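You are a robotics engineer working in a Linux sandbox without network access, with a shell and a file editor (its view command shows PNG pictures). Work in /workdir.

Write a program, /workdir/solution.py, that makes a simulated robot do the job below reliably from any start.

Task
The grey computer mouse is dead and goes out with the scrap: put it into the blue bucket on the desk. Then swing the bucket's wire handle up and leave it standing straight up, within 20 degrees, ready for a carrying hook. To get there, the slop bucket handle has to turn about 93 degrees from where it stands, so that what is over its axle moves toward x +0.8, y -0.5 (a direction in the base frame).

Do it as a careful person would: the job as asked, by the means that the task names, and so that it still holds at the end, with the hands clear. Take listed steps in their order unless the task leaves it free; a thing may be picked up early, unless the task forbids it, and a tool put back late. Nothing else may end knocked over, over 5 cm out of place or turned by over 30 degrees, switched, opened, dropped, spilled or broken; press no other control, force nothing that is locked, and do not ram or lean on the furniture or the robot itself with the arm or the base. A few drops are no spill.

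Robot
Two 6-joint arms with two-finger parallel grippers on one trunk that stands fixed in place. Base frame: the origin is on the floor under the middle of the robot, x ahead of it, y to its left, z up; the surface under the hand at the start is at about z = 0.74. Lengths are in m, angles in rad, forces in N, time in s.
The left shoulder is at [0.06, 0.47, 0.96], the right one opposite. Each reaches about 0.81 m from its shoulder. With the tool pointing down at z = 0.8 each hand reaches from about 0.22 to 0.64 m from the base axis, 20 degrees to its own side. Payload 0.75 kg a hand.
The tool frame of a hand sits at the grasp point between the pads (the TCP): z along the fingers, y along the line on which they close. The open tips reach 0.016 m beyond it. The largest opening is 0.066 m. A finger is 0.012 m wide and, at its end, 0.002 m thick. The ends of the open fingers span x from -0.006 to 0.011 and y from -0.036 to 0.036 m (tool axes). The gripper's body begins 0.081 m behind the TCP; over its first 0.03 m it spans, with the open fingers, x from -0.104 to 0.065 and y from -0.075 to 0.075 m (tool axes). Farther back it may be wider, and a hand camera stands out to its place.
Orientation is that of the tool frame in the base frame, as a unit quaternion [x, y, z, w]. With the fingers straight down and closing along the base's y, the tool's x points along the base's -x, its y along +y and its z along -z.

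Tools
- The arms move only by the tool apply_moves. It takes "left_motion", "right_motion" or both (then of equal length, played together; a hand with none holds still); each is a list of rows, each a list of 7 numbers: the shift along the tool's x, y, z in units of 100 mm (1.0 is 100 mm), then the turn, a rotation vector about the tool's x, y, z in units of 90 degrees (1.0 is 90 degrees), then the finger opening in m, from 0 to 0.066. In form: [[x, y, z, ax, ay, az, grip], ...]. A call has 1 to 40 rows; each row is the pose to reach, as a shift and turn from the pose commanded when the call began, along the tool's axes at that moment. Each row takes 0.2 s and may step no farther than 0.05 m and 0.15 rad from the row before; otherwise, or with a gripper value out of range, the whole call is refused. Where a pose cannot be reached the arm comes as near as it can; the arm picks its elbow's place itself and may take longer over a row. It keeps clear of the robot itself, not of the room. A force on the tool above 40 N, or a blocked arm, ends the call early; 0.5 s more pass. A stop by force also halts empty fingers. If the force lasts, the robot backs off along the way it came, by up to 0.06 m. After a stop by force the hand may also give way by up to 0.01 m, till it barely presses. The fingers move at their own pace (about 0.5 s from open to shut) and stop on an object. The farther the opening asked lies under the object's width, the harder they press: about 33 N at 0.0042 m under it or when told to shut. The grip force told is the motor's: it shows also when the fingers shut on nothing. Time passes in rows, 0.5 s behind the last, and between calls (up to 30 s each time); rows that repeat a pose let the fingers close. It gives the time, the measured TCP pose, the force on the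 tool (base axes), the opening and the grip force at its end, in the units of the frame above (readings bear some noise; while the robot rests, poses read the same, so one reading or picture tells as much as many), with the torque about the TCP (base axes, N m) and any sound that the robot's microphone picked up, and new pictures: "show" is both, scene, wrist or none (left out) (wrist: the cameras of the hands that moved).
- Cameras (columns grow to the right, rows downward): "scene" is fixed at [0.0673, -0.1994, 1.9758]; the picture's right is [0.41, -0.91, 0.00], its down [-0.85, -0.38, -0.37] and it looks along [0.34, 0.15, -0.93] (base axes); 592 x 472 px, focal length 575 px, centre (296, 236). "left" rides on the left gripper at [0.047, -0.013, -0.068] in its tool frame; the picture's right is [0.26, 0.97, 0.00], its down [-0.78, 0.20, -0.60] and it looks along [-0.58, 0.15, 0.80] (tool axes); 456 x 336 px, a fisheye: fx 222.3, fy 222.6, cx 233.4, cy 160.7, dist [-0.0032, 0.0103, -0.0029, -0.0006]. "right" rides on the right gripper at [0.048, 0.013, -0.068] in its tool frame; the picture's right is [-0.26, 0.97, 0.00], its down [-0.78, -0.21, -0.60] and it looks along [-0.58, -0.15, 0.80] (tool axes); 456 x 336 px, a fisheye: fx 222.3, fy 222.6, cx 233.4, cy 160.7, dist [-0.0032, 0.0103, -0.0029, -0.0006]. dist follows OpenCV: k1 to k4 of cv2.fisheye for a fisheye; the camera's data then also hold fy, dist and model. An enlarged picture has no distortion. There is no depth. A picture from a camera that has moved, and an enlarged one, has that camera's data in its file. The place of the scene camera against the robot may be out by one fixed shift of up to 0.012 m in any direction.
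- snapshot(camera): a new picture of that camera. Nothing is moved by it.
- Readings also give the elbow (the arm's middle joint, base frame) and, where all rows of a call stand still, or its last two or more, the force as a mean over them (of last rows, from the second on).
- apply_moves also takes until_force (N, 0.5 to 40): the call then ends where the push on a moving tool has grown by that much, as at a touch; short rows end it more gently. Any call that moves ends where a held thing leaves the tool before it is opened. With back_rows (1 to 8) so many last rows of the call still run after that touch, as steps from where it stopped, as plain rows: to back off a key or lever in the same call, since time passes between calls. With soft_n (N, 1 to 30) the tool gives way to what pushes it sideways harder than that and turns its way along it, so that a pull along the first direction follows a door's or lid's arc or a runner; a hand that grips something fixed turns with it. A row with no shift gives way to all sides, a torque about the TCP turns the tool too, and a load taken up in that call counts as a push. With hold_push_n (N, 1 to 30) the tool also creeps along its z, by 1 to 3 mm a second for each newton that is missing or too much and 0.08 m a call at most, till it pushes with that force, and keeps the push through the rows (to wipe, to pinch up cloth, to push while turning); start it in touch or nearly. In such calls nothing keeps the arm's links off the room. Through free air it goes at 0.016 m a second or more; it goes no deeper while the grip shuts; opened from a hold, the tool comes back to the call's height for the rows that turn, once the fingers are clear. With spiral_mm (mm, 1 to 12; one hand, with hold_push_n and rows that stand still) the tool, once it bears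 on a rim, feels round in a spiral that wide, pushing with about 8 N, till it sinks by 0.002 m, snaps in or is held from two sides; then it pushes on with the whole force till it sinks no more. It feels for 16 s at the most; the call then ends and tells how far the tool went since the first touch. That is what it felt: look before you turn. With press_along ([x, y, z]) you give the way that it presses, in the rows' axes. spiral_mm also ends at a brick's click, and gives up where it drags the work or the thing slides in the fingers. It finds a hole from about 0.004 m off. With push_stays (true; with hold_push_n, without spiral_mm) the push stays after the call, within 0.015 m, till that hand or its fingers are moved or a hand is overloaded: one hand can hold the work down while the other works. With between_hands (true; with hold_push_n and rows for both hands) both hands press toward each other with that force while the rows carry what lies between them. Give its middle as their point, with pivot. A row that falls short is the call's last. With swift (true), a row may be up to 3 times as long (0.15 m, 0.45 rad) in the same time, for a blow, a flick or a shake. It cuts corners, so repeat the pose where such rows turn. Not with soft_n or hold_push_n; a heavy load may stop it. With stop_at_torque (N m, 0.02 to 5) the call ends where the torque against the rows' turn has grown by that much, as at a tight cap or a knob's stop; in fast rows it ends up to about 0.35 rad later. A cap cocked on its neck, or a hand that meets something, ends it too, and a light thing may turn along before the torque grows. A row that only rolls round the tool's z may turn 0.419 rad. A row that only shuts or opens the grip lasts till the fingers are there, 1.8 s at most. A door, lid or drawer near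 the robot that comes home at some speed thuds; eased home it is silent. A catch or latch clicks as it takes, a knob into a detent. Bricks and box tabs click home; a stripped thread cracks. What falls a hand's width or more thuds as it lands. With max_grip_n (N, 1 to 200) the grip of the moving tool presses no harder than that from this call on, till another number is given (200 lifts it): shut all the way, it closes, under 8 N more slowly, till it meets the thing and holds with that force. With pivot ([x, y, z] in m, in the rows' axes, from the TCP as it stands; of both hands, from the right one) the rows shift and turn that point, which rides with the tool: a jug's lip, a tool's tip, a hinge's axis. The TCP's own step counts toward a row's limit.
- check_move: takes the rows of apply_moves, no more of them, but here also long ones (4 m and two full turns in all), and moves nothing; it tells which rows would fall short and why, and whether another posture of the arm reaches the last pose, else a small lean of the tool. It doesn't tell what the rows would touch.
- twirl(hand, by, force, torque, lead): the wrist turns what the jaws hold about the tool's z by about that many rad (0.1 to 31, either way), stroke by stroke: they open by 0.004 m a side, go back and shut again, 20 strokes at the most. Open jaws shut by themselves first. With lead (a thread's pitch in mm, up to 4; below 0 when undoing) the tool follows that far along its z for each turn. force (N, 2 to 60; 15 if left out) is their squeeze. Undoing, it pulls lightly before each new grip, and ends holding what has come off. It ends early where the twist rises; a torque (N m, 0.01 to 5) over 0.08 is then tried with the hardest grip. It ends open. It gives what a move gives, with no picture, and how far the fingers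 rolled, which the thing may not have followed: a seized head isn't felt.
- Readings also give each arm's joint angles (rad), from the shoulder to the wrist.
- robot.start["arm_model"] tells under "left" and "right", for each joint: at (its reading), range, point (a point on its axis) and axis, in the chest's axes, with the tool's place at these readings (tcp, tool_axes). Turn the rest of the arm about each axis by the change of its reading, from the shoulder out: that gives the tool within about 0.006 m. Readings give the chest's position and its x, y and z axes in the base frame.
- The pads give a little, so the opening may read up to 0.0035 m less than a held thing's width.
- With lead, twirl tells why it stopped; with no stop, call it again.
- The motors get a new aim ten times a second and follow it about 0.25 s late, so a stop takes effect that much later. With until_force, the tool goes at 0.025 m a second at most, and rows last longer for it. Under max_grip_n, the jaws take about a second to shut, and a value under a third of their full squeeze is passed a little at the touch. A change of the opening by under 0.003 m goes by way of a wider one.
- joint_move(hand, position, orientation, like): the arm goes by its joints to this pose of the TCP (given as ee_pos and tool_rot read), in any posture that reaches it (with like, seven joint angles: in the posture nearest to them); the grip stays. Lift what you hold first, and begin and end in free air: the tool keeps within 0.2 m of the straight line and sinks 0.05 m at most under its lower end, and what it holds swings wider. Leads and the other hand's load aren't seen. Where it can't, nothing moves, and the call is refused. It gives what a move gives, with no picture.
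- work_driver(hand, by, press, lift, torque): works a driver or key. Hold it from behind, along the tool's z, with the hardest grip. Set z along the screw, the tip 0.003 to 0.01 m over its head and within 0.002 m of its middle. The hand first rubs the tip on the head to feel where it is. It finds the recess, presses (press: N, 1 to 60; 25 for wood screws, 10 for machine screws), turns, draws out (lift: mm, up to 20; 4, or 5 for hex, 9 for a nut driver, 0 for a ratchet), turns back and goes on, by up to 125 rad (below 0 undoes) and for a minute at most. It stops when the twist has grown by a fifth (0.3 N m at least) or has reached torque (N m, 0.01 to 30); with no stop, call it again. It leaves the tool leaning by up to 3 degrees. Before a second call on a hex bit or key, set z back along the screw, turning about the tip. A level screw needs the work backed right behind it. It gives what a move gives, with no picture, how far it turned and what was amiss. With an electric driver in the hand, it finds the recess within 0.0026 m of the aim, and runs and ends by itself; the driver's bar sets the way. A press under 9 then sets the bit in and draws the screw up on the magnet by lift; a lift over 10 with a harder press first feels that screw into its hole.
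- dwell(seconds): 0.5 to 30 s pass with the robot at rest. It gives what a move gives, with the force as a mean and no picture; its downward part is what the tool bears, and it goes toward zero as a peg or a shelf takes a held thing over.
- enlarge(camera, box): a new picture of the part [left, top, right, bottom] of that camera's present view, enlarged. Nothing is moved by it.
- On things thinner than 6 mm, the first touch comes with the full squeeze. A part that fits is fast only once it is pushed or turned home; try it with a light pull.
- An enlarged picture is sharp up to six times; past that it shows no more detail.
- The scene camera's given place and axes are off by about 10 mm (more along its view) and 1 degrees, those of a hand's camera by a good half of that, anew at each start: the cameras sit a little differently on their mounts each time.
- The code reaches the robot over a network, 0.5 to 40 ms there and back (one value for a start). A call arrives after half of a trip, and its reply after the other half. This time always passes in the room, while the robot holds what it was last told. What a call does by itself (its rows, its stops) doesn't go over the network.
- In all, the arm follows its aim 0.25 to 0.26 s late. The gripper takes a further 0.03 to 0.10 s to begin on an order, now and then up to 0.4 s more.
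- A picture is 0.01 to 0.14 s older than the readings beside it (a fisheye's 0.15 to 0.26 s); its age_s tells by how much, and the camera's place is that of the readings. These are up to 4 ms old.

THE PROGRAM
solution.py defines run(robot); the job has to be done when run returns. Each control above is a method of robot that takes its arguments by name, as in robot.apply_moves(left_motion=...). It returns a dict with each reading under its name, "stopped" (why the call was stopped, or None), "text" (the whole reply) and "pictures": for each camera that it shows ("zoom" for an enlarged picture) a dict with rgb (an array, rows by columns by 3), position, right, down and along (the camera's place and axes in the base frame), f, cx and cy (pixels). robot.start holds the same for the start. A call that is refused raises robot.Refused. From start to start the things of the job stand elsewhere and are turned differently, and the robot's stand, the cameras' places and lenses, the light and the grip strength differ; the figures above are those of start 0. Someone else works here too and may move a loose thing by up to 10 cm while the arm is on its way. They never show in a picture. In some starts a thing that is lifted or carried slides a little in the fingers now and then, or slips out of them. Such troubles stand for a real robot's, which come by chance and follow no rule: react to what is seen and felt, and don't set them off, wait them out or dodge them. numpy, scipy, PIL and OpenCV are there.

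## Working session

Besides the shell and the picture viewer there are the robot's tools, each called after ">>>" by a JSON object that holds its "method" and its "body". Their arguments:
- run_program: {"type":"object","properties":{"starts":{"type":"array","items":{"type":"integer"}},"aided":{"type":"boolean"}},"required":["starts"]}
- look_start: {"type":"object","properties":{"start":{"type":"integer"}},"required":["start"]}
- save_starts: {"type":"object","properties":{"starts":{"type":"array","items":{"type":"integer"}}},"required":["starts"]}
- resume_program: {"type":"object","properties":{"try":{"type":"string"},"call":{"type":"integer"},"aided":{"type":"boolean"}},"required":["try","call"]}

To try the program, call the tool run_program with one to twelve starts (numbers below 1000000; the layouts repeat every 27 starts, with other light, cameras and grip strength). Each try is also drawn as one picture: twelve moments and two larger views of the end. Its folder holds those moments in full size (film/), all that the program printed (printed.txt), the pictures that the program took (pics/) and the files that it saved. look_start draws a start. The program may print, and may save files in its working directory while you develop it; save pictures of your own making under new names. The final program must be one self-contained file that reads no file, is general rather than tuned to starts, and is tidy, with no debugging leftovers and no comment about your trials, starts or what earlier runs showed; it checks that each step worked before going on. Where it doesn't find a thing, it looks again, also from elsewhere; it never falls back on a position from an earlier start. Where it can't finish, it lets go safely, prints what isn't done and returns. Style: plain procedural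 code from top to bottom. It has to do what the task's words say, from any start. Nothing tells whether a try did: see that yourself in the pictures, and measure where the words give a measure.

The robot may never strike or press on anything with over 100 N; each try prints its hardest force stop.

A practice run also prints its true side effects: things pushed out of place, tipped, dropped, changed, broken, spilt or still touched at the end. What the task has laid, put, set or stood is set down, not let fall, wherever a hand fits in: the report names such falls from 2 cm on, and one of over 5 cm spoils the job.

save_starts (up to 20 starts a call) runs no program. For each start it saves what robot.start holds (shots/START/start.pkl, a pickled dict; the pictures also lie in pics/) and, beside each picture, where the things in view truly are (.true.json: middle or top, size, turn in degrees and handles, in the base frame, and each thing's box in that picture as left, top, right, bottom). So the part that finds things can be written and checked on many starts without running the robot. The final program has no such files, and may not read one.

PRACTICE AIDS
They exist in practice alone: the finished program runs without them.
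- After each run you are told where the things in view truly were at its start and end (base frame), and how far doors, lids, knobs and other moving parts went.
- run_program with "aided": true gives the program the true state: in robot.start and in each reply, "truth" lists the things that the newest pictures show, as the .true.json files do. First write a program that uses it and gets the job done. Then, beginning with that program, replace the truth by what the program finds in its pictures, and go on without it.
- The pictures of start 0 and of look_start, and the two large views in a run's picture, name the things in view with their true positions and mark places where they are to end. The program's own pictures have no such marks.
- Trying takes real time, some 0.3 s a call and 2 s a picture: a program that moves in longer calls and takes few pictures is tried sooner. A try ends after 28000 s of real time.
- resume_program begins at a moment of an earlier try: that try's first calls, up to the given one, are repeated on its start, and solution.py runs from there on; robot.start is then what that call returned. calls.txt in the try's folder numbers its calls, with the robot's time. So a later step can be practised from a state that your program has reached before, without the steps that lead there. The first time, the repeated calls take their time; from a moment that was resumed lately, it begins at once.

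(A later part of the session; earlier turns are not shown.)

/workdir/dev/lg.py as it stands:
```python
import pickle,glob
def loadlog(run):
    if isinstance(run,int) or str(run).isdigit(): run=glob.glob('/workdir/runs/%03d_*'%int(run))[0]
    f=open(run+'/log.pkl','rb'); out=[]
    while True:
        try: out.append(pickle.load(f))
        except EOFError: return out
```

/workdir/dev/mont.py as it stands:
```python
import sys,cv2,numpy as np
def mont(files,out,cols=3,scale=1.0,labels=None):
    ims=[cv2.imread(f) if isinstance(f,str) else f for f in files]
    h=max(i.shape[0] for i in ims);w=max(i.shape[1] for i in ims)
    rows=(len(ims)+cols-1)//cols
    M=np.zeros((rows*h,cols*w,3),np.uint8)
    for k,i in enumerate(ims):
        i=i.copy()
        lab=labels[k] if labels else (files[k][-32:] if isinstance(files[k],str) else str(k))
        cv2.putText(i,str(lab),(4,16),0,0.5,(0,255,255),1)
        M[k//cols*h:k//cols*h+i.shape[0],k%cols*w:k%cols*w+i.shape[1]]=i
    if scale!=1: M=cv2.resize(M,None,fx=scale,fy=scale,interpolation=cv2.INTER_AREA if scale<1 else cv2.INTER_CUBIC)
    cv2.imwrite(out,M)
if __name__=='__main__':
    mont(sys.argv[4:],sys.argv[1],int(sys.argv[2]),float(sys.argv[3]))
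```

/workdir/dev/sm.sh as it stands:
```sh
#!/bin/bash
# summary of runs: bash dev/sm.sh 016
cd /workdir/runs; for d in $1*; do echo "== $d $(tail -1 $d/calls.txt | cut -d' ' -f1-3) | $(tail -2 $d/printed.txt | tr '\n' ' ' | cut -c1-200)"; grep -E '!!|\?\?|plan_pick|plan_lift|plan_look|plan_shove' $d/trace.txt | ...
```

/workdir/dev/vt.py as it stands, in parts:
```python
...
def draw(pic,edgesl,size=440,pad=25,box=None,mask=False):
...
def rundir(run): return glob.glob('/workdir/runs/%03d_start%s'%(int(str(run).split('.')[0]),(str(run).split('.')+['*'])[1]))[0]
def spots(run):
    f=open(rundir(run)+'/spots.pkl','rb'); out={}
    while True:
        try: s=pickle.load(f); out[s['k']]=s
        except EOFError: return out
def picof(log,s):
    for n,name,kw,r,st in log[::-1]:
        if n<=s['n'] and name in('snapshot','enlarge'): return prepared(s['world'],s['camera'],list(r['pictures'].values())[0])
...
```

>>> {"method": "run_program", "body": {"starts": [4,5,9,10,11,13,16,17], "aided": true}}

```text
start 4: the program ran to its end; ended at 294 s after 211 calls; force stops 0; side effects: none; picture: runs/021_start4/film.png
truly, at the start (base frame, m): grey mouse middle [0.55, -0.302, 0.762], turned -118.0 degrees; slop bucket middle [0.462, 0.189, 0.872], turned -92.0 degrees; slop bucket handle middle [0.329, 0.194, 0.978], turned to 93.0 degrees (shut 93.0, open -93.0); grey headphones middle [0.52, -0.585, 1.121], turned -90.0 degrees; computer music button middle [0.376, 0.569, 0.788], slid to -0.0 (shut 0.0, open 0.003); computer backup button middle [0.376, 0.611, 0.788], slid to -0.0 (shut 0.0, open 0.003); red memory card middle [0.23, 0.51, 0.759], turned -90.0 degrees; blue memory card middle [0.21, 0.51, 0.759], turned -90.0 degrees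; memory card rack middle [0.25, 0.51, 0.747], turned -90.0 degrees; computer middle [0.45, 0.61, 0.785], turned -90.0 degrees; computer power button middle [0.376, 0.695, 0.788], slid to -0.0 (shut 0.0, open 0.003)
truly, at the end (base frame, m): grey mouse middle [0.493, 0.181, 0.763], turned 79.0 degrees; slop bucket middle [0.464, 0.188, 0.872], turned -92.0 degrees; slop bucket handle middle [0.464, 0.188, 1.118], turned to 0.0 degrees (shut 93.0, open -93.0); grey headphones middle [0.52, -0.585, 1.121], turned -90.0 degrees; microphone middle [0.396, -0.62, 1.338], turned to 0.0 degrees (shut 0.0, open 80.0); blue memory card middle [0.21, 0.51, 0.759], turned -90.0 degrees; red memory card middle [0.23, 0.51, 0.759], turned -90.0 degrees; computer music button middle [0.376, 0.569, 0.788], slid to -0.0 (shut 0.0, open 0.003); computer backup button middle [0.376, 0.611, 0.788], slid to -0.0 (shut 0.0, open 0.003); memory card rack middle [0.25, 0.51, 0.747], turned -90.0 degrees; computer middle [0.45, 0.61, 0.785], turned -90.0 degrees
truly, parts that move: slop bucket handle turns from 93 (shut) to -93 (open) degrees: 93 at the start, 0 to 93 on the way, 0 at the end; computer music button slides from 0 (shut) to 3 (open) mm: -0 at the start, -0 to -0 on the way, -0 at the end; computer backup button slides from 0 (shut) to 3 (open) mm: -0 at the start, -0 to -0 on the way, -0 at the end; computer power button slides from 0 (shut) to 3 (open) mm: -0 at the start, -0 to -0 on the way, -0 at the end; microphone turns from 0 (shut) to 80 (open) degrees: 0 at the start, 0 to 0 on the way, 0 at the end
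The mouse lies in the bucket and the handle stands upright.

start 5: the program ran to its end; ended at 173 s after 115 calls; force stops 0; side effects: none; picture: runs/021_start5/film.png
truly, at the start (base frame, m): grey mouse middle [0.51, -0.324, 0.762], turned -118.0 degrees; slop bucket middle [0.422, 0.085, 0.872], turned 177.0 degrees; slop bucket handle middle [0.428, 0.218, 0.978], turned to 93.0 degrees (shut 93.0, open -93.0); grey headphones middle [0.52, -0.585, 1.121], turned -90.0 degrees; computer music button middle [0.376, 0.569, 0.788], slid to -0.0 (shut 0.0, open 0.003); red memory card middle [0.23, 0.51, 0.759], turned -90.0 degrees; blue memory card middle [0.21, 0.51, 0.759], turned -90.0 degrees; memory card rack middle [0.25, 0.51, 0.747], turned -90.0 degrees; computer middle [0.45, 0.61, 0.785], turned -90.0 degrees
truly, at the end (base frame, m): grey mouse middle [0.444, 0.065, 0.763], turned 93.0 degrees; slop bucket middle [0.422, 0.084, 0.872], turned 177.0 degrees; slop bucket handle middle [0.422, 0.089, 1.118], turned to 2.0 degrees (shut 93.0, open -93.0); grey headphones middle [0.52, -0.585, 1.121], turned -90.0 degrees; microphone middle [0.396, -0.62, 1.338], turned to 0.0 degrees (shut 0.0, open 80.0); memory card rack middle [0.25, 0.51, 0.747], turned -90.0 degrees; computer middle [0.45, 0.61, 0.785], turned -90.0 degrees; mouse mat middle [0.443, -0.222, 0.741], turned 180.0 degrees
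truly, parts that move: slop bucket handle turns from 93 (shut) to -93 (open) degrees: 93 at the start, 2 to 93 on the way, 2 at the end; computer music button slides from 0 (shut) to 3 (open) mm: -0 at the start, -0 to -0 on the way, -0 at the end; microphone turns from 0 (shut) to 80 (open) degrees: 0 at the start, 0 to 0 on the way, 0 at the end
The mouse lies in the bucket and the handle stands upright.

start 9: the program ran to its end; ended at 33 s after 23 calls; force stops 0; side effects: none; picture: runs/021_start9/film.png
truly, at the start (base frame, m): grey mouse middle [0.51, -0.33, 0.762], turned -118.0 degrees; slop bucket middle [0.433, 0.125, 0.872], turned -18.0 degrees; slop bucket handle middle [0.392, -0.001, 0.978], turned to 93.0 degrees (shut 93.0, open -93.0); grey headphones middle [0.52, -0.585, 1.121], turned -90.0 degrees; computer music button middle [0.376, 0.569, 0.788], slid to -0.0 (shut 0.0, open 0.003); computer backup button middle [0.376, 0.611, 0.788], slid to -0.0 (shut 0.0, open 0.003); red memory card middle [0.23, 0.51, 0.759], turned -90.0 degrees; blue memory card middle [0.21, 0.51, 0.759], turned -90.0 degrees; memory card rack middle [0.25, 0.51, 0.747], turned -90.0 degrees; computer write button middle [0.376, 0.653, 0.788], slid to -0.0 (shut 0.0, open 0.003); computer middle [0.45, 0.61, 0.785], turned -90.0 degrees
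truly, at the end (base frame, m): grey mouse middle [0.51, -0.33, 0.762], turned -118.0 degrees; slop bucket middle [0.433, 0.125, 0.872], turned -18.0 degrees; slop bucket handle middle [0.392, -0.001, 0.978], turned to 93.0 degrees (shut 93.0, open -93.0); grey headphones middle [0.52, -0.585, 1.121], turned -90.0 degrees; blue memory card middle [0.21, 0.51, 0.759], turned -90.0 degrees; red memory card middle [0.23, 0.51, 0.759], turned -90.0 degrees; black memory card middle [0.25, 0.51, 0.759], turned -90.0 degrees; green memory card middle [0.27, 0.51, 0.759], turned -90.0 degrees; memory card rack middle [0.25, 0.51, 0.747], turned -90.0 degrees; mouse mat middle [0.443, -0.228, 0.741], turned -180.0 degrees; computer middle [0.45, 0.61, 0.785], turned -90.0 degrees
truly, parts that move: slop bucket handle turns from 93 (shut) to -93 (open) degrees: 93 at the start, 93 to 93 on the way, 93 at the end; computer music button slides from 0 (shut) to 3 (open) mm: -0 at the start, -0 to -0 on the way, -0 at the end; computer backup button slides from 0 (shut) to 3 (open) mm: -0 at the start, -0 to -0 on the way, -0 at the end; computer write button slides from 0 (shut) to 3 (open) mm: -0 at the start, -0 to -0 on the way, -0 at the end
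Not done: put the mouse into the bucket and stand the handle up (the bucket's handle is not to be seen).

start 10: the program ran to its end; ended at 169 s after 114 calls; force stops 0; side effects: none; picture: runs/021_start10/film.png
truly, at the start (base frame, m): grey mouse middle [0.51, -0.111, 0.762], turned -118.0 degrees; slop bucket middle [0.444, 0.285, 0.872], turned -180.0 degrees; slop bucket handle middle [0.443, 0.418, 0.978], turned to 93.0 degrees (shut 93.0, open -93.0); grey headphones middle [0.52, -0.585, 1.121], turned -90.0 degrees
truly, at the end (base frame, m): grey mouse middle [0.474, 0.29, 0.763], turned 87.0 degrees; slop bucket middle [0.444, 0.284, 0.872], turned -180.0 degrees; slop bucket handle middle [0.444, 0.289, 1.118], turned to 2.2 degrees (shut 93.0, open -93.0); grey headphones middle [0.52, -0.585, 1.121], turned -90.0 degrees; blue memory card middle [0.21, 0.51, 0.759], turned -90.0 degrees; red memory card middle [0.23, 0.51, 0.759], turned -90.0 degrees; black memory card middle [0.25, 0.51, 0.759], turned -90.0 degrees; computer music button middle [0.376, 0.569, 0.788], slid to -0.0 (shut 0.0, open 0.003); green memory card middle [0.27, 0.51, 0.759], turned -90.0 degrees; computer backup button middle [0.376, 0.611, 0.788], slid to -0.0 (shut 0.0, open 0.003); white memory card middle [0.29, 0.51, 0.759], turned -90.0 degrees; computer write button middle [0.376, 0.653, 0.788], slid to -0.0 (shut 0.0, open 0.003); memory card rack middle [0.25, 0.51, 0.747], turned -90.0 degrees; computer power button middle [0.376, 0.695, 0.788], slid to -0.0 (shut 0.0, open 0.003); computer middle [0.45, 0.61, 0.785], turned -90.0 degrees
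truly, parts that move: slop bucket handle turns from 93 (shut) to -93 (open) degrees: 93 at the start, 2.2 to 93 on the way, 2.2 at the end; computer music button slides from 0 (shut) to 3 (open) mm: -0 at the start, -0 to -0 on the way, -0 at the end; computer backup button slides from 0 (shut) to 3 (open) mm: -0 at the start, -0 to -0 on the way, -0 at the end; computer write button slides from 0 (shut) to 3 (open) mm: -0 at the start, -0 to -0 on the way, -0 at the end; computer power button slides from 0 (shut) to 3 (open) mm: -0 at the start, -0 to -0 on the way, -0 at the end; microphone turns from 0 (shut) to 80 (open) degrees: 0 at the start, 0 to 0 on the way, 0 at the end
The mouse lies in the bucket and the handle stands upright.

start 11: the program ran to its end; ended at 183 s after 121 calls; force stops 0; side effects: none; picture: runs/021_start11/film.png
truly, at the start (base frame, m): grey mouse middle [0.547, -0.402, 0.762], turned -118.0 degrees; slop bucket middle [0.463, 0.089, 0.872], turned -67.0 degrees; slop bucket handle middle [0.341, 0.038, 0.978], turned to 93.0 degrees (shut 93.0, open -93.0); grey headphones middle [0.52, -0.685, 1.121], turned -90.0 degrees; computer music button middle [0.376, 0.469, 0.788], slid to -0.0 (shut 0.0, open 0.003); computer backup button middle [0.376, 0.511, 0.788], slid to -0.0 (shut 0.0, open 0.003); computer write button middle [0.376, 0.553, 0.788], slid to -0.0 (shut 0.0, open 0.003); computer power button middle [0.376, 0.595, 0.788], slid to -0.0 (shut 0.0, open 0.003); red memory card middle [0.23, 0.41, 0.759], turned -90.0 degrees; blue memory card middle [0.21, 0.41, 0.759], turned -90.0 degrees; computer middle [0.45, 0.51, 0.785], turned -90.0 degrees; memory card rack middle [0.25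, 0.41, 0.747], turned -90.0 degrees
truly, at the end (base frame, m): grey mouse middle [0.482, 0.118, 0.763], turned 142.0 degrees; slop bucket middle [0.464, 0.089, 0.872], turned -67.0 degrees; slop bucket handle middle [0.459, 0.086, 1.118], turned to 2.6 degrees (shut 93.0, open -93.0); grey headphones middle [0.52, -0.685, 1.121], turned -90.0 degrees; computer write button middle [0.376, 0.553, 0.788], slid to -0.0 (shut 0.0, open 0.003); computer power button middle [0.376, 0.595, 0.788], slid to -0.0 (shut 0.0, open 0.003); computer backup button middle [0.376, 0.511, 0.788], slid to -0.0 (shut 0.0, open 0.003); computer music button middle [0.376, 0.469, 0.788], slid to -0.0 (shut 0.0, open 0.003); microphone middle [0.396, -0.72, 1.338], turned to 0.0 degrees (shut 0.0, open 80.0); memory card rack middle [0.25, 0.41, 0.747], turned -90.0 degrees; mouse mat middle [0.48, -0.3, 0.741], turned 180.0 degrees; computer middle [0.45, 0.51, 0.785], turned -90.0 degrees
truly, parts that move: slop bucket handle turns from 93 (shut) to -93 (open) degrees: 93 at the start, 2.6 to 93 on the way, 2.6 at the end; computer music button slides from 0 (shut) to 3 (open) mm: -0 at the start, -0 to -0 on the way, -0 at the end; computer backup button slides from 0 (shut) to 3 (open) mm: -0 at the start, -0 to -0 on the way, -0 at the end; computer write button slides from 0 (shut) to 3 (open) mm: -0 at the start, -0 to -0 on the way, -0 at the end; computer power button slides from 0 (shut) to 3 (open) mm: -0 at the start, -0 to -0 on the way, -0 at the end; channel one pan knob turns from 0 (shut) to 240 (open) degrees: 120 at the start, 120 to 120 on the way, 120 at the end; microphone turns from 0 (shut) to 80 (open) degrees: 0 at the start, 0 to 0 on the way, 0 at the end
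The mouse lies in the bucket and the handle stands upright.

start 13: the program ran to its end; ended at 879 s after 641 calls; force stops 0; side effects: none; picture: runs/021_start13/film.png
truly, at the start (base frame, m): grey mouse middle [0.537, -0.402, 0.762], turned -118.0 degrees; slop bucket middle [0.461, 0.122, 0.872], turned 139.0 degrees; slop bucket handle middle [0.548, 0.222, 0.978], turned to 93.0 degrees (shut 93.0, open -93.0); grey headphones middle [0.52, -0.685, 1.121], turned -90.0 degrees; computer music button middle [0.376, 0.469, 0.788], slid to -0.0 (shut 0.0, open 0.003); computer backup button middle [0.376, 0.511, 0.788], slid to -0.0 (shut 0.0, open 0.003); computer write button middle [0.376, 0.553, 0.788], slid to -0.0 (shut 0.0, open 0.003); computer power button middle [0.376, 0.595, 0.788], slid to -0.0 (shut 0.0, open 0.003); white memory card middle [0.29, 0.41, 0.759], turned -90.0 degrees; green memory card middle [0.27, 0.41, 0.759], turned -90.0 degrees; black memory card middle [0.25, 0.41, 0.759], turned -90.0 degrees; red memory card middle [0.23, 0.41, 0.759], turned -90.0 degrees; blue memory card middle [0.21, 0.41, 0.759], turned -90.0 degrees; computer middle [0.45, 0.51, 0.785], turned -90.0 degrees; memory card rack middle [0.25, 0.41, 0.747], turned -90.0 degrees
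truly, at the end (base frame, m): grey mouse middle [0.491, 0.118, 0.763], turned 95.0 degrees; slop bucket middle [0.461, 0.121, 0.872], turned 139.0 degrees; slop bucket handle middle [0.463, 0.124, 1.118], turned to 1.7 degrees (shut 93.0, open -93.0); grey headphones middle [0.52, -0.685, 1.121], turned -90.0 degrees; computer write button middle [0.376, 0.553, 0.788], slid to -0.0 (shut 0.0, open 0.003); computer backup button middle [0.376, 0.511, 0.788], slid to -0.0 (shut 0.0, open 0.003); computer music button middle [0.376, 0.469, 0.788], slid to -0.0 (shut 0.0, open 0.003); red memory card middle [0.23, 0.41, 0.759], turned -90.0 degrees; microphone middle [0.396, -0.72, 1.338], turned to 0.0 degrees (shut 0.0, open 80.0); black memory card middle [0.25, 0.41, 0.759], turned -90.0 degrees; mouse mat middle [0.47, -0.3, 0.741], turned 180.0 degrees; green memory card middle [0.27, 0.41, 0.759], turned -90.0 degrees; white memory card middle [0.29, 0.41, 0.759], turned -90.0 degrees; memory card rack middle [0.25, 0.41, 0.747], turned -90.0 degrees; computer middle [0.45, 0.51, 0.785], turned -90.0 degrees
truly, parts that move: slop bucket handle turns from 93 (shut) to -93 (open) degrees: 93 at the start, 1.7 to 93 on the way, 1.7 at the end; computer music button slides from 0 (shut) to 3 (open) mm: -0 at the start, -0 to -0 on the way, -0 at the end; computer backup button slides from 0 (shut) to 3 (open) mm: -0 at the start, -0 to -0 on the way, -0 at the end; computer write button slides from 0 (shut) to 3 (open) mm: -0 at the start, -0 to -0 on the way, -0 at the end; computer power button slides from 0 (shut) to 3 (open) mm: -0 at the start, -0 to -0 on the way, -0 at the end; microphone turns from 0 (shut) to 80 (open) degrees: 0 at the start, 0 to 0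 on the way, 0 at the end
The mouse lies in the bucket and the handle stands upright.

start 16: the program ran to its end; ended at 298 s after 204 calls; force stops 0; side effects: mouse on the floor; picture: runs/021_start16/film.png
truly, at the start (base frame, m): grey mouse middle [0.51, -0.335, 0.762], turned -118.0 degrees; slop bucket middle [0.474, 0.119, 0.872], turned 45.0 degrees; slop bucket handle middle [0.567, 0.025, 0.978], turned to 93.0 degrees (shut 93.0, open -93.0); grey headphones middle [0.52, -0.635, 1.121], turned -90.0 degrees; computer music button middle [0.376, 0.519, 0.788], slid to -0.0 (shut 0.0, open 0.003); computer backup button middle [0.376, 0.561, 0.788], slid to -0.0 (shut 0.0, open 0.003); computer write button middle [0.376, 0.603, 0.788], slid to -0.0 (shut 0.0, open 0.003); blue memory card middle [0.21, 0.46, 0.759], turned -90.0 degrees; memory card rack middle [0.25, 0.46, 0.747], turned -90.0 degrees; computer power button middle [0.376, 0.645, 0.788], slid to -0.0 (shut 0.0, open 0.003); computer middle [0.45, 0.56, 0.785], turned -90.0 degrees
truly, at the end (base frame, m): grey mouse middle [0.285, -0.207, 0.019], turned -23.0 degrees; slop bucket middle [0.474, 0.119, 0.872], turned 45.0 degrees; slop bucket handle middle [0.567, 0.025, 0.978], turned to 93.0 degrees (shut 93.0, open -93.0); grey headphones middle [0.52, -0.635, 1.121], turned -90.0 degrees; computer middle [0.45, 0.56, 0.785], turned -90.0 degrees; mouse mat middle [0.443, -0.233, 0.741], turned 180.0 degrees
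truly, parts that move: slop bucket handle turns from 93 (shut) to -93 (open) degrees: 93 at the start, 93 to 93 on the way, 93 at the end; computer music button slides from 0 (shut) to 3 (open) mm: -0 at the start, -0 to -0 on the way, -0 at the end; computer backup button slides from 0 (shut) to 3 (open) mm: -0 at the start, -0 to -0 on the way, -0 at the end; computer write button slides from 0 (shut) to 3 (open) mm: -0 at the start, -0 to -0 on the way, -0 at the end; computer power button slides from 0 (shut) to 3 (open) mm: -0 at the start, -0 to -0 on the way, -0 at the end; curved monitor power switch turns from 0 (shut) to 24 (open) degrees: 24 at the start, 24 to 24 on the way, 24 at the end; channel one fader slides from 0 (shut) to 55 (open) mm: -0 at the start, -0 to -0 on the way, -0 at the end; channel one mute key slides from 0 (shut) to 3 (open) mm: -0 at the start, -0 to -0 on the way, -0 at the end
Not done: put the mouse into the bucket and stand the handle up (the mouse is not to be seen).

start 17: the program ran to its end; ended at 843 s after 658 calls; force stops 0; side effects: none; picture: runs/021_start17/film.png
truly, at the start (base frame, m): grey mouse middle [0.541, -0.402, 0.762], turned -118.0 degrees; slop bucket middle [0.474, 0.104, 0.872], turned -64.0 degrees; slop bucket handle middle [0.354, 0.047, 0.978], turned to 93.0 degrees (shut 93.0, open -93.0); grey headphones middle [0.52, -0.685, 1.121], turned -90.0 degrees; computer music button middle [0.376, 0.469, 0.788], slid to -0.0 (shut 0.0, open 0.003); computer backup button middle [0.376, 0.511, 0.788], slid to -0.0 (shut 0.0, open 0.003); computer write button middle [0.376, 0.553, 0.788], slid to -0.0 (shut 0.0, open 0.003); computer power button middle [0.376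, 0.595, 0.788], slid to -0.0 (shut 0.0, open 0.003); white memory card middle [0.29, 0.41, 0.759], turned -90.0 degrees; green memory card middle [0.27, 0.41, 0.759], turned -90.0 degrees; black memory card middle [0.25, 0.41, 0.759], turned -90.0 degrees; red memory card middle [0.23, 0.41, 0.759], turned -90.0 degrees; blue memory card middle [0.21, 0.41, 0.759], turned -90.0 degrees; computer middle [0.45, 0.51, 0.785], turned -90.0 degrees; memory card rack middle [0.25, 0.41, 0.747], turned -90.0 degrees
truly, at the end (base frame, m): grey mouse middle [0.396, -0.144, 0.762], turned 44.0 degrees; slop bucket middle [0.474, 0.104, 0.872], turned -64.0 degrees; slop bucket handle middle [0.354, 0.047, 0.978], turned to 93.0 degrees (shut 93.0, open -93.0); grey headphones middle [0.52, -0.685, 1.121], turned -90.0 degrees; computer music button middle [0.376, 0.469, 0.788], slid to -0.0 (shut 0.0, open 0.003); blue memory card middle [0.21, 0.41, 0.759], turned -90.0 degrees; red memory card middle [0.23, 0.41, 0.759], turned -90.0 degrees; black memory card middle [0.25, 0.41, 0.759], turned -90.0 degrees; green memory card middle [0.27, 0.41, 0.759], turned -90.0 degrees; white memory card middle [0.29, 0.41, 0.759], turned -90.0 degrees; memory card rack middle [0.25, 0.41, 0.747], turned -90.0 degrees; mouse mat middle [0.474, -0.3, 0.741], turned 180.0 degrees; computer middle [0.45, 0.51, 0.785], turned -90.0 degrees
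truly, parts that move: slop bucket handle turns from 93 (shut) to -93 (open) degrees: 93 at the start, 93 to 93 on the way, 93 at the end; computer music button slides from 0 (shut) to 3 (open) mm: -0 at the start, -0 to -0 on the way, -0 at the end; computer backup button slides from 0 (shut) to 3 (open) mm: -0 at the start, -0 to -0 on the way, -0 at the end; computer write button slides from 0 (shut) to 3 (open) mm: -0 at the start, -0 to -0 on the way, -0 at the end; computer power button slides from 0 (shut) to 3 (open) mm: -0 at the start, -0 to -0 on the way, -0 at the end
Not done: put the mouse into the bucket and stand the handle up (the mouse would not go into the bucket).
```

```bash
cd /workdir; W=150 bash dev/sm.sh 021_start4;  W=150 bash dev/sm.sh 021_start9; W=150 bash dev/sm.sh 021_start16; W=120 bash dev/sm.sh 021_start17 | head -40; W=120 bash dev/sm.sh 021_start13 | head -40
```

```text
== 021_start4 211 293.5 s | The mouse lies in the bucket and the handle stands upright. 
 plan_pick right tilt -45 side -0.7 room 0.016 [ 0.385 -0.104] from [ 0.556 -0.304 -0.478]
 plan_pick left tilt 24 side -0.7 room 0.034 None from [ 0.389 -0.103 2.242]
 s21 left mouse ?? MISS [0.39, 0.39, 0.39, 0.38, 'n203/203'] [ 0.384 -0.1 0.761 2.246 0.007] err [ 0. 0.004 -0.001 0.011 0.007] 0.4s
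 plan_pick left tilt 23 side -0.4 room 0.034 None from [ 0.384 -0.102 2.224]
 s38 left mouse ?? MISS [0.4, 0.4, 0.4, 0.12, 'n205/205'] [ 0.384 -0.102 0.761 2.226 0.012] err [-0. 0.002 -0.001 -0.008 0.012] 0.5s
 plan_pick left tilt 23 side -0.4 room 0.034 None from [ 0.384 -0.102 2.225]
 plan_lift 0.026 left [ 3 33 10 -1] 3.6s
 s71 left handle ?? MISS [] [-0.046] err [0.006] 0.0s
 s72 left handle ?? MISS [] [-0.046] err [0.006] 0.0s
== 021_start9 23 33.4 s | Not done: put the mouse into the bucket and stand the handle up (the bucket's handle is not to be seen). 
 s4 scene handle ?? MISS [0.26, 0.16, 'n29/124'] [-0.052] err [0.] 0.1s
 s5 scene handle ?? MISS [0.19, 0.19, 0.16, 0.0, 'n23/124'] [-0.052] err [0.] 0.2s
 s7 scene handle ?? MISS [0.27, 0.0, 'n28/124'] [-0.052] err [0.] 0.1s
 s8 scene handle ?? MISS [0.3, 0.27, 0.18, 0.14, 'n32/124'] [-0.052] err [0.] 0.2s
 plan_lookout 0.082 left [0.427 0.131 0.985]
 s12 left handle ?? MISS [0.0, 0.0, 'n3/124'] [-0.052] err [0.] 0.0s
 s13 left handle ?? MISS [0.0, 0.0, 0.0, 0.0, 'n5/124'] [-0.052] err [0.] 0.1s
 plan_lookout 0.082 left [0.432 0.127 0.985]
 s15 left handle ?? MISS [] [3.194] err [-3.037] 0.0s
 s16 left handle ?? MISS [] [3.194] err [-3.037] 0.0s
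== 021_start16 204 297.9 s | Not done: put the mouse into the bucket and stand the handle up (the mouse is not to be seen). 
 plan_pick right tilt -28 side -0.4 room 0.034 [ 0.399 -0.084] from [ 0.515 -0.321 -0.481]
 plan_pick left tilt 38 side -1.0 room 0.034 None from [ 0.404 -0.079 2.664]
#63 93.9 move_mouse>lay_in_bucket>over_bucket>travel l 8 [ 0.328 -0.114 0.929] F [ 2 -8 3] w 0.0 !! stopped in row 8 (left hand): the held thing left 
 ?? travel failed left [-0.842 0.324 0.976 -0.059 1.444 -1.619]
 plan_pick left tilt 21 side -0.3 room 0.034 None from [ 0.363 -0.078 2.578]
#112 156.9 move_mouse>lay_in_bucket>over_bucket>travel l 8 [ 0.324 -0.101 0.931] F [-1 5 -2] w 0.0 !! heard: thud | stopped in row 8 (left hand): the 
 ?? travel failed left [-0.801 0.397 0.988 -0.065 1.354 -0.786]
 s48 scene mouse ?? MISS [0.28, 0.28, 0.27, 0.24, 'n181/211'] [ 0.524 0.55 0.761 -1.496 0.001] err [ 0.239 0.757 0.742 -2.665 0.001] 0.4s
 s49 scene mouse ?? MISS [0.28, 0.13, 0.11, 0.0, 'n72/232'] [ 0.502 -0.042 0.76 0.004 0.004] err [ 0.217 0.165 0.741 -1.165 0.004] 0.3s
 s50 scene mouse ?? MISS [0.22, 0.22, 0.19, 0.19, 'n188/188'] [ 0.442 -0.644 0.76 3.085 0.003] err [ 0.157 -0.437 0.741 1.916 0.003] 0.4s
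 s51 scene mouse ?? MISS [0.24, 0.22, 0.21, 0.21, 'n232/232'] [ 0.217 0.083 0.761 -1.438 0.001] err [-0.068 0.29 0.742 -2.608 0.001] 0.4s
 plan_lookout 0.082 left [ 0.363 -0.114 0.763]
 s55 left mouse ?? MISS [0.34, 0.33, 0.19, 0.19, 'n105/220'] [ 0.322 -0.118 0.76 0. 0. ] err [ 0.037 0.089 0.741 -1.169 0. ] 1.6s
 plan_lookout 0.081 left [0.468 0.125 0.763]
 s58 left mouse ?? MISS [0.19, 0.17, 0.16, 0.16, 'n60/190'] [0.427 0.121 0.76 0. 0. ] err [ 0.142 0.328 0.741 -1.169 0. ] 1.4s
 plan_lookout 0.082 left [0.468 0.315 0.763]
 s61 left mouse ?? MISS [0.38, 0.38, 0.37, 0.19, 'n101/216'] [0.427 0.311 0.76 0. 0. ] err [ 0.142 0.518 0.741 -1.169 0. ] 1.7s
 plan_lookout 0.082 left [ 0.468 -0.065 0.763]
 s66 left mouse ?? MISS [0.23, 0.22, 0.15, 0.09, 'n199/199'] [ 0.427 -0.069 0.76 0. 0. ] err [ 0.142 0.138 0.741 -1.169 0. ] 1.7s
 plan_lookout 0.082 right [ 0.548 -0.193 0.763]
 s71 right mouse ?? MISS [0.29, 0.25, 0.21, 0.19, 'n201/201'] [ 0.507 -0.197 0.76 0. 0. ] err [ 0.222 0.01 0.741 -1.169 0. ] 1.5s
 plan_lookout 0.082 right [ 0.548 -0.443 0.763]
 s72 right mouse ?? MISS [0.3, 0.29, 0.22, 0.14, 'n209/209'] [ 0.507 -0.447 0.76 0. 0. ] err [ 0.222 -0.24 0.741 -1.169 0. ] 1.6s
== 021_start17 658 843.3 s | Not done: put the mouse into the bucket and stand the handle up (the mouse would not go into the bucket). 
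 plan_pick right tilt -41 side -0.1 room 0.023 [ 0.38 -0.146] from [ 0.532 -0.403 -0.495]
 plan_pick left tilt 38 side -0.2 room 0.026 None from [ 0.39 -0.141 2.314]
 s21 left mouse ?? MISS [0.36, 0.36, 0.34, 0.33, 'n214/214'] [ 0.389 -0.141 0.76 2.314 0.009] err [-0.007 0.003 -0.002 -
 s30 scene mouse ?? MISS [0.36, 0.34, 0.34, 0.28, 'n95/229'] [0.396 0.096 0.761 1.784 0.001] err [ 0. 0.24 -0.001 -0.555
 plan_pick left tilt 38 side -1.0 room 0.026 None from [ 0.389 -0.137 2.33 ]
 s38 left mouse ?? MISS [0.36, 0.35, 0.34, 0.23, 'n222/222'] [ 0.389 -0.137 0.761 2.33 0.005] err [-0.007 0.007 -0.001 -
 plan_pick left tilt 38 side -0.5 room 0.026 None from [ 0.389 -0.137 2.33 ]
 s54 left mouse ?? MISS [0.36, 0.35, 0.35, 0.32, 'n213/213'] [ 0.389 -0.137 0.761 2.33 0.006] err [-0.007 0.007 -0.001 -
 plan_pick left tilt 38 side -0.5 room 0.025 None from [ 0.389 -0.137 2.33 ]
 s69 left mouse ?? MISS [0.38, 0.36, 0.36, 0.34, 'n217/217'] [ 0.389 -0.137 0.761 2.33 0.006] err [-0.007 0.007 -0.001 -
 s78 scene mouse ?? MISS [0.37, 0.37, 0.36, 0.28, 'n92/227'] [0.396 0.096 0.761 1.778 0.001] err [-0. 0.24 -0.001 -0.56 
 plan_pick left tilt 38 side -0.5 room 0.025 None from [ 0.389 -0.137 2.33 ]
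 s86 left mouse ?? MISS [0.37, 0.35, 0.35, 0.34, 'n223/223'] [ 0.388 -0.137 0.761 2.33 0.006] err [-0.008 0.007 -0.001 -
 plan_pick left tilt 38 side -0.5 room 0.025 None from [ 0.388 -0.137 2.33 ]
 s102 left mouse ?? MISS [0.37, 0.36, 0.36, 0.35, 'n224/224'] [ 0.388 -0.137 0.761 2.33 0.006] err [-0.008 0.007 -0.001 
 plan_pick left tilt 38 side -0.5 room 0.025 None from [ 0.388 -0.137 2.331]
 s118 left mouse ?? MISS [0.37, 0.37, 0.35, 0.33, 'n224/224'] [ 0.388 -0.137 0.761 2.331 0.006] err [-0.008 0.007 -0.001
 plan_pick left tilt 38 side -0.5 room 0.025 None from [ 0.388 -0.137 2.33 ]
 s134 left mouse ?? MISS [0.38, 0.37, 0.37, 0.36, 'n217/217'] [ 0.388 -0.137 0.761 2.33 0.006] err [-0.008 0.007 -0.001 
 plan_pick left tilt 38 side -0.5 room 0.025 None from [ 0.388 -0.137 2.33 ]
 s150 left mouse ?? MISS [0.37, 0.37, 0.36, 0.34, 'n213/213'] [ 0.388 -0.137 0.761 2.33 0.006] err [-0.008 0.007 -0.001 
 plan_pick left tilt 38 side -0.5 room 0.025 None from [ 0.388 -0.137 2.33 ]
 s166 left mouse ?? MISS [0.38, 0.38, 0.37, 0.34, 'n224/224'] [ 0.388 -0.137 0.761 2.33 0.006] err [-0.008 0.007 -0.001 
 plan_pick left tilt 38 side -0.5 room 0.025 None from [ 0.388 -0.137 2.33 ]
 s182 left mouse ?? MISS [0.36, 0.36, 0.35, 0.33, 'n226/226'] [ 0.388 -0.137 0.761 2.33 0.006] err [-0.008 0.007 -0.001 
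 plan_pick left tilt 38 side -0.5 room 0.025 None from [ 0.388 -0.137 2.33 ]
 s198 left mouse ?? MISS [0.34, 0.34, 0.34, 0.34, 'n224/224'] [ 0.388 -0.137 0.761 2.33 0.006] err [-0.008 0.007 -0.001 
 plan_pick left tilt 38 side -0.5 room 0.025 None from [ 0.388 -0.137 2.33 ]
 s214 left mouse ?? MISS [0.35, 0.35, 0.35, 0.32, 'n214/214'] [ 0.388 -0.137 0.761 2.33 0.006] err [-0.008 0.007 -0.001 
 plan_pick left tilt 38 side -0.5 room 0.025 None from [ 0.388 -0.137 2.33 ]
 s230 left mouse ?? MISS [0.37, 0.36, 0.35, 0.34, 'n225/225'] [ 0.388 -0.137 0.761 2.33 0.006] err [-0.008 0.007 -0.001 
 plan_pick left tilt 38 side -0.5 room 0.025 None from [ 0.388 -0.137 2.33 ]
 s246 left mouse ?? MISS [0.37, 0.37, 0.35, 0.2, 'n224/224'] [ 0.388 -0.137 0.761 2.33 0.006] err [-0.008 0.007 -0.001 -
== 021_start13 641 878.7 s | The mouse lies in the bucket and the handle stands upright. 
 plan_pick right tilt -40 side -0.4 room 0.026 [ 0.382 -0.141] from [ 0.525 -0.417 -0.484]
 plan_pick left tilt 39 side -0.3 room 0.029 None from [ 0.384 -0.14 2.466]
 s22 left mouse ?? MISS [0.4, 0.4, 0.38, 0.22, 'n198/198'] [ 0.382 -0.137 0.761 2.472 0.016] err [-0.001 -0.001 0. 0.011
 s31 scene mouse ?? MISS [0.39, 0.38, 0.23, 0.19, 'n240/240'] [ 0.373 -0.14 0.761 2.452 0.002] err [-0.01 -0.004 -0. -0.
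 s32 scene mouse ?? MISS [0.28, 0.26, 0.2, 0.17, 'n88/230'] [ 0.173 0.041 0.76 -1.581 0.004] err [-0.21 0.177 -0.001 2.2
 s33 scene mouse ?? MISS [0.23, 0.2, 0.19, 0.17, 'n206/206'] [ 0.396 0.467 0.76 -1.53 0.001] err [ 0.013 0.603 -0.001 2.
 s34 scene mouse ?? MISS [0.22, 0.22, 0.19, 0.19, 'n195/219'] [0.595 0.487 0.76 1.506 0. ] err [ 0.212 0.623 -0.001 -0.9
 plan_lookout 0.082 left [ 0.379 -0.141 0.763]
 s39 left mouse ?? MISS [0.29, 0.22, 0.2, 0.18, 'n103/220'] [ 0.338 -0.145 0.76 0. 0. ] err [-0.045 -0.009 -0.001 -2.461
 plan_lookout 0.081 left [0.451 0.114 0.763]
 s43 left mouse ?? MISS [0.2, 0.15, 0.14, 0.13, 'n192/192'] [0.41 0.11 0.76 0. 0. ] err [ 0.027 0.246 -0.001 -2.461 -0.0
 plan_lookout 0.081 left [0.451 0.304 0.763]
 s45 left mouse ?? MISS [0.4, 0.23, 0.19, 0.19, 'n111/226'] [0.41 0.3 0.76 0. 0. ] err [ 0.027 0.436 -0.001 -2.461 -0.05
 plan_lookout 0.082 left [ 0.451 -0.076 0.763]
 plan_pick left tilt 35 side -0.5 room 0.031 None from [ 0.376 -0.129 2.461]
 s50 left mouse ?? MISS [0.38, 0.38, 0.38, 0.24, 'n219/219'] [ 0.376 -0.129 0.761 2.461 0.01 ] err [-0.007 0.007 -0. 0. 
 s58 scene mouse ?? MISS [0.39, 0.39, 0.23, 0.19, 'n239/239'] [ 0.373 -0.14 0.761 2.452 0.002] err [-0.01 -0.004 -0. -0.
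 s59 scene mouse ?? MISS [0.26, 0.21, 0.2, 0.19, 'n66/231'] [ 0.173 0.042 0.76 -1.567 0.003] err [-0.21 0.178 -0.001 2.2
 s60 scene mouse ?? MISS [0.22, 0.22, 0.21, 0.2, 'n194/220'] [0.595 0.487 0.76 1.519 0.001] err [ 0.212 0.623 -0.001 -0.
 s61 scene mouse ?? MISS [0.19, 0.18, 0.17, 0.17, 'n222/222'] [ 0.396 0.466 0.76 -1.532 0.001] err [ 0.013 0.602 -0.001 
 plan_lookout 0.082 left [ 0.373 -0.133 0.763]
 s66 left mouse ?? MISS [0.4, 0.21, 0.14, 0.13, 'n178/183'] [ 0.332 -0.138 0.76 0. 0. ] err [-0.051 -0.002 -0.001 -2.461
 plan_lookout 0.081 left [0.451 0.115 0.763]
 s69 left mouse ?? MISS [0.17, 0.12, 0.05, 0.0, 'n43/191'] [0.41 0.11 0.76 0. 0. ] err [ 0.027 0.246 -0.001 -2.461 -0.05
 plan_lookout 0.081 left [0.451 0.305 0.763]
 s71 left mouse ?? MISS [0.29, 0.23, 0.22, 0.15, 'n204/204'] [0.41 0.3 0.76 0. 0. ] err [ 0.027 0.436 -0.001 -2.461 -0.0
 plan_lookout 0.082 left [ 0.451 -0.075 0.763]
 plan_pick left tilt 33 side -0.9 room 0.032 None from [ 0.371 -0.128 2.453]
 s78 left mouse ?? MISS [0.4, 0.4, 0.18, 0.12, 'n204/204'] [ 0.374 -0.129 0.761 2.445 0.015] err [-0.009 0.007 -0. -0.01
 s85 scene mouse ?? MISS [0.39, 0.39, 0.23, 0.19, 'n238/238'] [ 0.373 -0.14 0.761 2.451 0.002] err [-0.01 -0.004 -0. -0.
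 s86 scene mouse ?? MISS [0.28, 0.25, 0.19, 0.17, 'n90/230'] [ 0.173 0.042 0.76 -1.578 0.005] err [-0.21 0.178 -0.001 2.
 s87 scene mouse ?? MISS [0.18, 0.18, 0.18, 0.17, 'n220/220'] [ 0.396 0.467 0.76 -1.532 0.001] err [ 0.013 0.603 -0.001 
 s88 scene mouse ?? MISS [0.23, 0.21, 0.21, 0.2, 'n149/222'] [0.595 0.487 0.76 1.506 0. ] err [ 0.212 0.623 -0.001 -0.95
 plan_lookout 0.082 left [ 0.372 -0.132 0.763]
 s93 left mouse ?? MISS [0.21, 0.2, 0.13, 0.13, 'n212/212'] [ 0.331 -0.137 0.76 0. 0. ] err [-0.052 -0.001 -0.001 -2.461
 plan_lookout 0.081 left [0.451 0.116 0.763]
 s96 left mouse ?? MISS [0.18, 0.17, 0.17, 0.16, 'n160/191'] [0.41 0.111 0.76 0. 0. ] err [ 0.027 0.247 -0.001 -2.461 -0
 plan_lookout 0.082 left [0.451 0.306 0.763]
 s98 left mouse ?? MISS [0.4, 0.39, 0.34, 0.14, 'n92/229'] [0.41 0.301 0.76 0. 0. ] err [ 0.027 0.437 -0.001 -2.461 -0.0
```

```bash
cd /workdir && cat > /tmp/s.py <<'E'
exec(open('dev/vt.py').read())
def show2(items,out='dev/m1.png',cols=4,full=False,mask=False,dots=True):
    ims=[];lab=[]
    for run,ks in items:
        S=spots(run); L=loadlog(rundir(run))
        for k in ks:
            s=S[k]; pic=picof(L,s); h,w=pic['rgb'].shape[:2]; e=[f[2] for f in s['found'][:1] if len(f[2]['at'])]
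            ims.append(draw(pic,e or [dict(at=np.zeros((1,2)))],box=(w/2,h/2,w/2) if full or not e else None,mask=mask)); lab.append('%s s%d %s %s'%(run,k,s['thing'],['%.2f'%f[0] for f in s['found'][:1]]))
    mont(ims,out,cols,1,lab)
E
cat /tmp/s.py | tail -8 >> dev/vt.py; python - <<'E'
exec(open('dev/vt.py').read())
show2([('21.17',[21,30]),('21.13',[22,31,45,66]),('21.4',[21]),('21.16',[61])])
E
```

```text
(no output)
```

View /workdir/dev/m1.png

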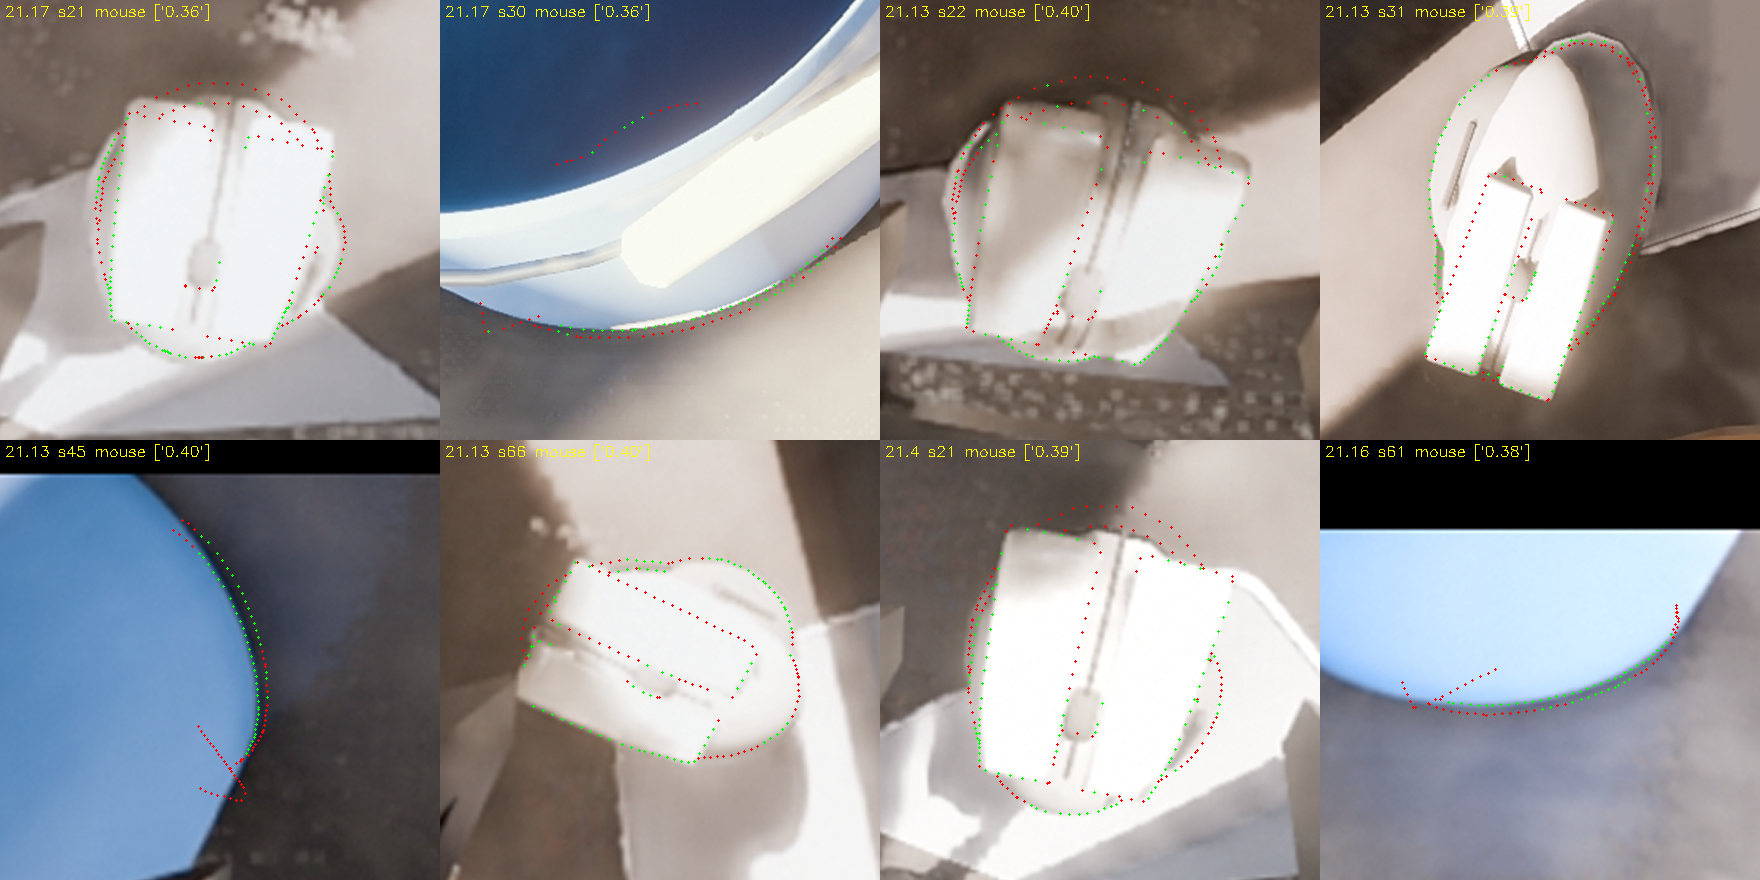

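```bash
cd /workdir && python - <<'E'
exec(open('dev/vt.py').read())
show2([('21.9',[3,4,8,11,12,14,15]),('21.4',[71])],full=True)
E
grep -vE '^      dq' runs/021_start16/trace.txt | sed -n '40,62p;85,105p' | cut -c1-220
```

```text
#53 81.9 move_mouse>pick>glide  l 8 [ 0.344 -0.064  0.8  ] F [-7 18  5] w 0.0658 
   s21 left mouse ok [0.57, 0.57, 0.57, 0.57, 'n202/202'] [ 0.404 -0.082  0.76   2.663  0.01 ] err [-0.004  0.006 -0.002  0.01   0.01 ] 0.5s
#56 85.2 move_mouse>pick>glide  l 6 [ 0.363 -0.075  0.772] F [-9 18  7] w 0.0658 
   s22 left mouse ok [0.5, 0.5, 0.49, 0.49, 'n183/183'] [ 0.403 -0.082  0.76   2.66   0.012] err [-0.005  0.006 -0.002  0.008  0.012] 0.5s
#59 88.2 move_mouse>pick>fingers  l 4 [ 0.363 -0.075  0.772] F [-8 17  6] w 0.0414 
#60 89.9 move_mouse>pick>glide  l 6 [ 0.355 -0.073  0.799] F [  9 -21 -12] w 0.0414 
   s23 left mouse ok [0.45, 0.45, 0.45, 0.41, 'n120/192'] [ 0.396 -0.081  0.79   2.613  0.083] err [-0.004  0.004  0.001 -0.023  0.083] 0.3s
   plan_entry 0.020 pitch 25 0.4s
#63 93.9 move_mouse>lay_in_bucket>over_bucket>travel  l 8 [ 0.328 -0.114  0.929] F [ 2 -8  3] w 0.0 !! stopped in row 8 (left hand): the held thing left the tool; the commanded pose is now the measured one
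   ?? travel failed left [-0.842  0.324  0.976 -0.059  1.444 -1.619]
#66 97.3 move_mouse>lay_in_bucket>over_bucket>holding>release>fingers  l 4 [ 0.329 -0.114  0.928] F [ 1 -6  2] w 0.066 
   s24 scene bucket ok [0.78, 0.78, 0.78, 0.78, 'n119/119'] [ 0.468  0.129 -0.795] err [-0.006  0.01  -0.009] 0.3s
#69 100.8 survey>park>travel  l 8 [ 0.328 -0.102  1.077] F [ -2   2 -11] w 0.066 
   s25 scene bucket ok [0.79, 0.79, 0.79, 0.79, 'n119/119'] [ 0.468  0.129 -0.794] err [-0.006  0.01  -0.009] 0.2s
#72 104.2 survey>park>travel  l 8 [0.416 0.001 1.106] F [ 12 -21   6] w 0.066 
   s26 scene bucket ok [0.83, 0.83, 0.83, 0.83, 'n80/119'] [ 0.468  0.129 -0.794] err [-0.006  0.01  -0.009] 0.2s
#75 111.4 survey>park>travel  l 27 [0.218 0.567 1.142] F [6 6 8] w 0.066 
   s27 scene bucket ok [0.76, 0.76, 0.76, 0.76, 'n119/119'] [ 0.468  0.129 -0.794] err [-0.006  0.01  -0.008] 0.2s
   s28 scene handle ok [0.7, 0.7, 'n61/124'] [-0.056] err [-0.004] 0.1s
   s30 scene mouse ok [0.61, 0.61, 0.61, 0.61, 'n234/234'] [ 0.363 -0.078  0.761  2.578  0.007] err [-0.007  0.011 -0.001 -0.005  0.007] 0.4s
   plan_pick left tilt 21 side -0.3 room 0.034 None from [ 0.363 -0.078  2.578]
#82 122.4 move_mouse>pick>travel  l 15 [0.452 0.378 1.127] F [-13   6  -9] w 0.066 
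   s31 scene bucket ok [0.8, 0.8, 0.8, 0.8, 'n119/119'] [ 0.468  0.129 -0.79 ] err [-0.006  0.01  -0.004] 0.2s
   s41 scene bucket ok [0.78, 0.78, 0.78, 0.78, 'n119/119'] [ 0.468  0.126 -0.789] err [-0.006  0.007 -0.003] 0.2s
#118 163.8 survey>park>travel  l 9 [ 0.356 -0.066  1.069] F [ 11 -26   6] w 0.066 
   s42 scene bucket ok [0.8, 0.8, 0.8, 0.8, 'n109/119'] [ 0.468  0.126 -0.789] err [-0.006  0.007 -0.003] 0.2s
#121 167.1 survey>park>travel  l 8 [0.429 0.042 1.102] F [ 10 -14   3] w 0.066 
   s43 scene bucket ok [0.81, 0.81, 0.81, 0.81, 'n71/119'] [ 0.468  0.125 -0.789] err [-0.006  0.006 -0.004] 0.2s
#124 170.5 survey>park>travel  l 8 [0.471 0.178 1.133] F [ 15 -13   8] w 0.066 
   s44 scene bucket ok [0.79, 0.78, 0.78, 0.78, 'n81/119'] [ 0.468  0.125 -0.789] err [-0.006  0.006 -0.004] 0.2s
#127 176.4 survey>park>travel  l 21 [0.216 0.565 1.144] F [8 4 9] w 0.066 
   s45 scene bucket ok [0.76, 0.75, 0.75, 0.75, 'n119/119'] [ 0.468  0.125 -0.788] err [-0.006  0.006 -0.003] 0.2s
   s46 scene handle ok [0.69, 0.69, 'n60/124'] [-0.058] err [-0.005] 0.1s
   s48 scene mouse ?? MISS [0.28, 0.28, 0.27, 0.24, 'n181/211'] [ 0.524  0.55   0.761 -1.496  0.001] err [ 0.239  0.757  0.742 -2.665  0.001] 0.4s
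   s49 scene mouse ?? MISS [0.28, 0.13, 0.11, 0.0, 'n72/232'] [ 0.502 -0.042  0.76   0.004  0.004] err [ 0.217  0.165  0.741 -1.165  0.004] 0.3s
   s50 scene mouse ?? MISS [0.22, 0.22, 0.19, 0.19, 'n188/188'] [ 0.442 -0.644  0.76   3.085  0.003] err [ 0.157 -0.437  0.741  1.916  0.003] 0.4s
   s51 scene mouse ?? MISS [0.24, 0.22, 0.21, 0.21, 'n232/232'] [ 0.217  0.083  0.761 -1.438  0.001] err [-0.068  0.29   0.742 -2.608  0.001] 0.4s
   plan_lookout 0.082 left [ 0.363 -0.114  0.763]
#140 192.1 find_mouse>peer>travel  l 18 [0.475 0.253 1.161] F [-7  6 -4] w 0.066 
   s52 scene bucket ok [0.79, 0.79, 0.79, 0.79, 'n95/119'] [ 0.468  0.125 -0.788] err [-0.006  0.006 -0.003] 0.2s
#143 195.6 find_mouse>peer>travel  l 9 [0.443 0.081 1.128] F [-13  17 -12] w 0.066 
   s53 scene bucket ok [0.78, 0.78, 0.78, 0.78, 'n88/119'] [ 0.468  0.125 -0.789] err [-0.006  0.006 -0.003] 0.2s
#146 199.2 find_mouse>peer>travel  l 9 [ 0.373 -0.044  1.077] F [-1  1  5] w 0.066 
   s54 scene bucket ok [0.82, 0.82, 0.82, 0.82, 'n96/119'] [ 0.468  0.125 -0.789] err [-0.006  0.006 -0.003] 0.2s
```

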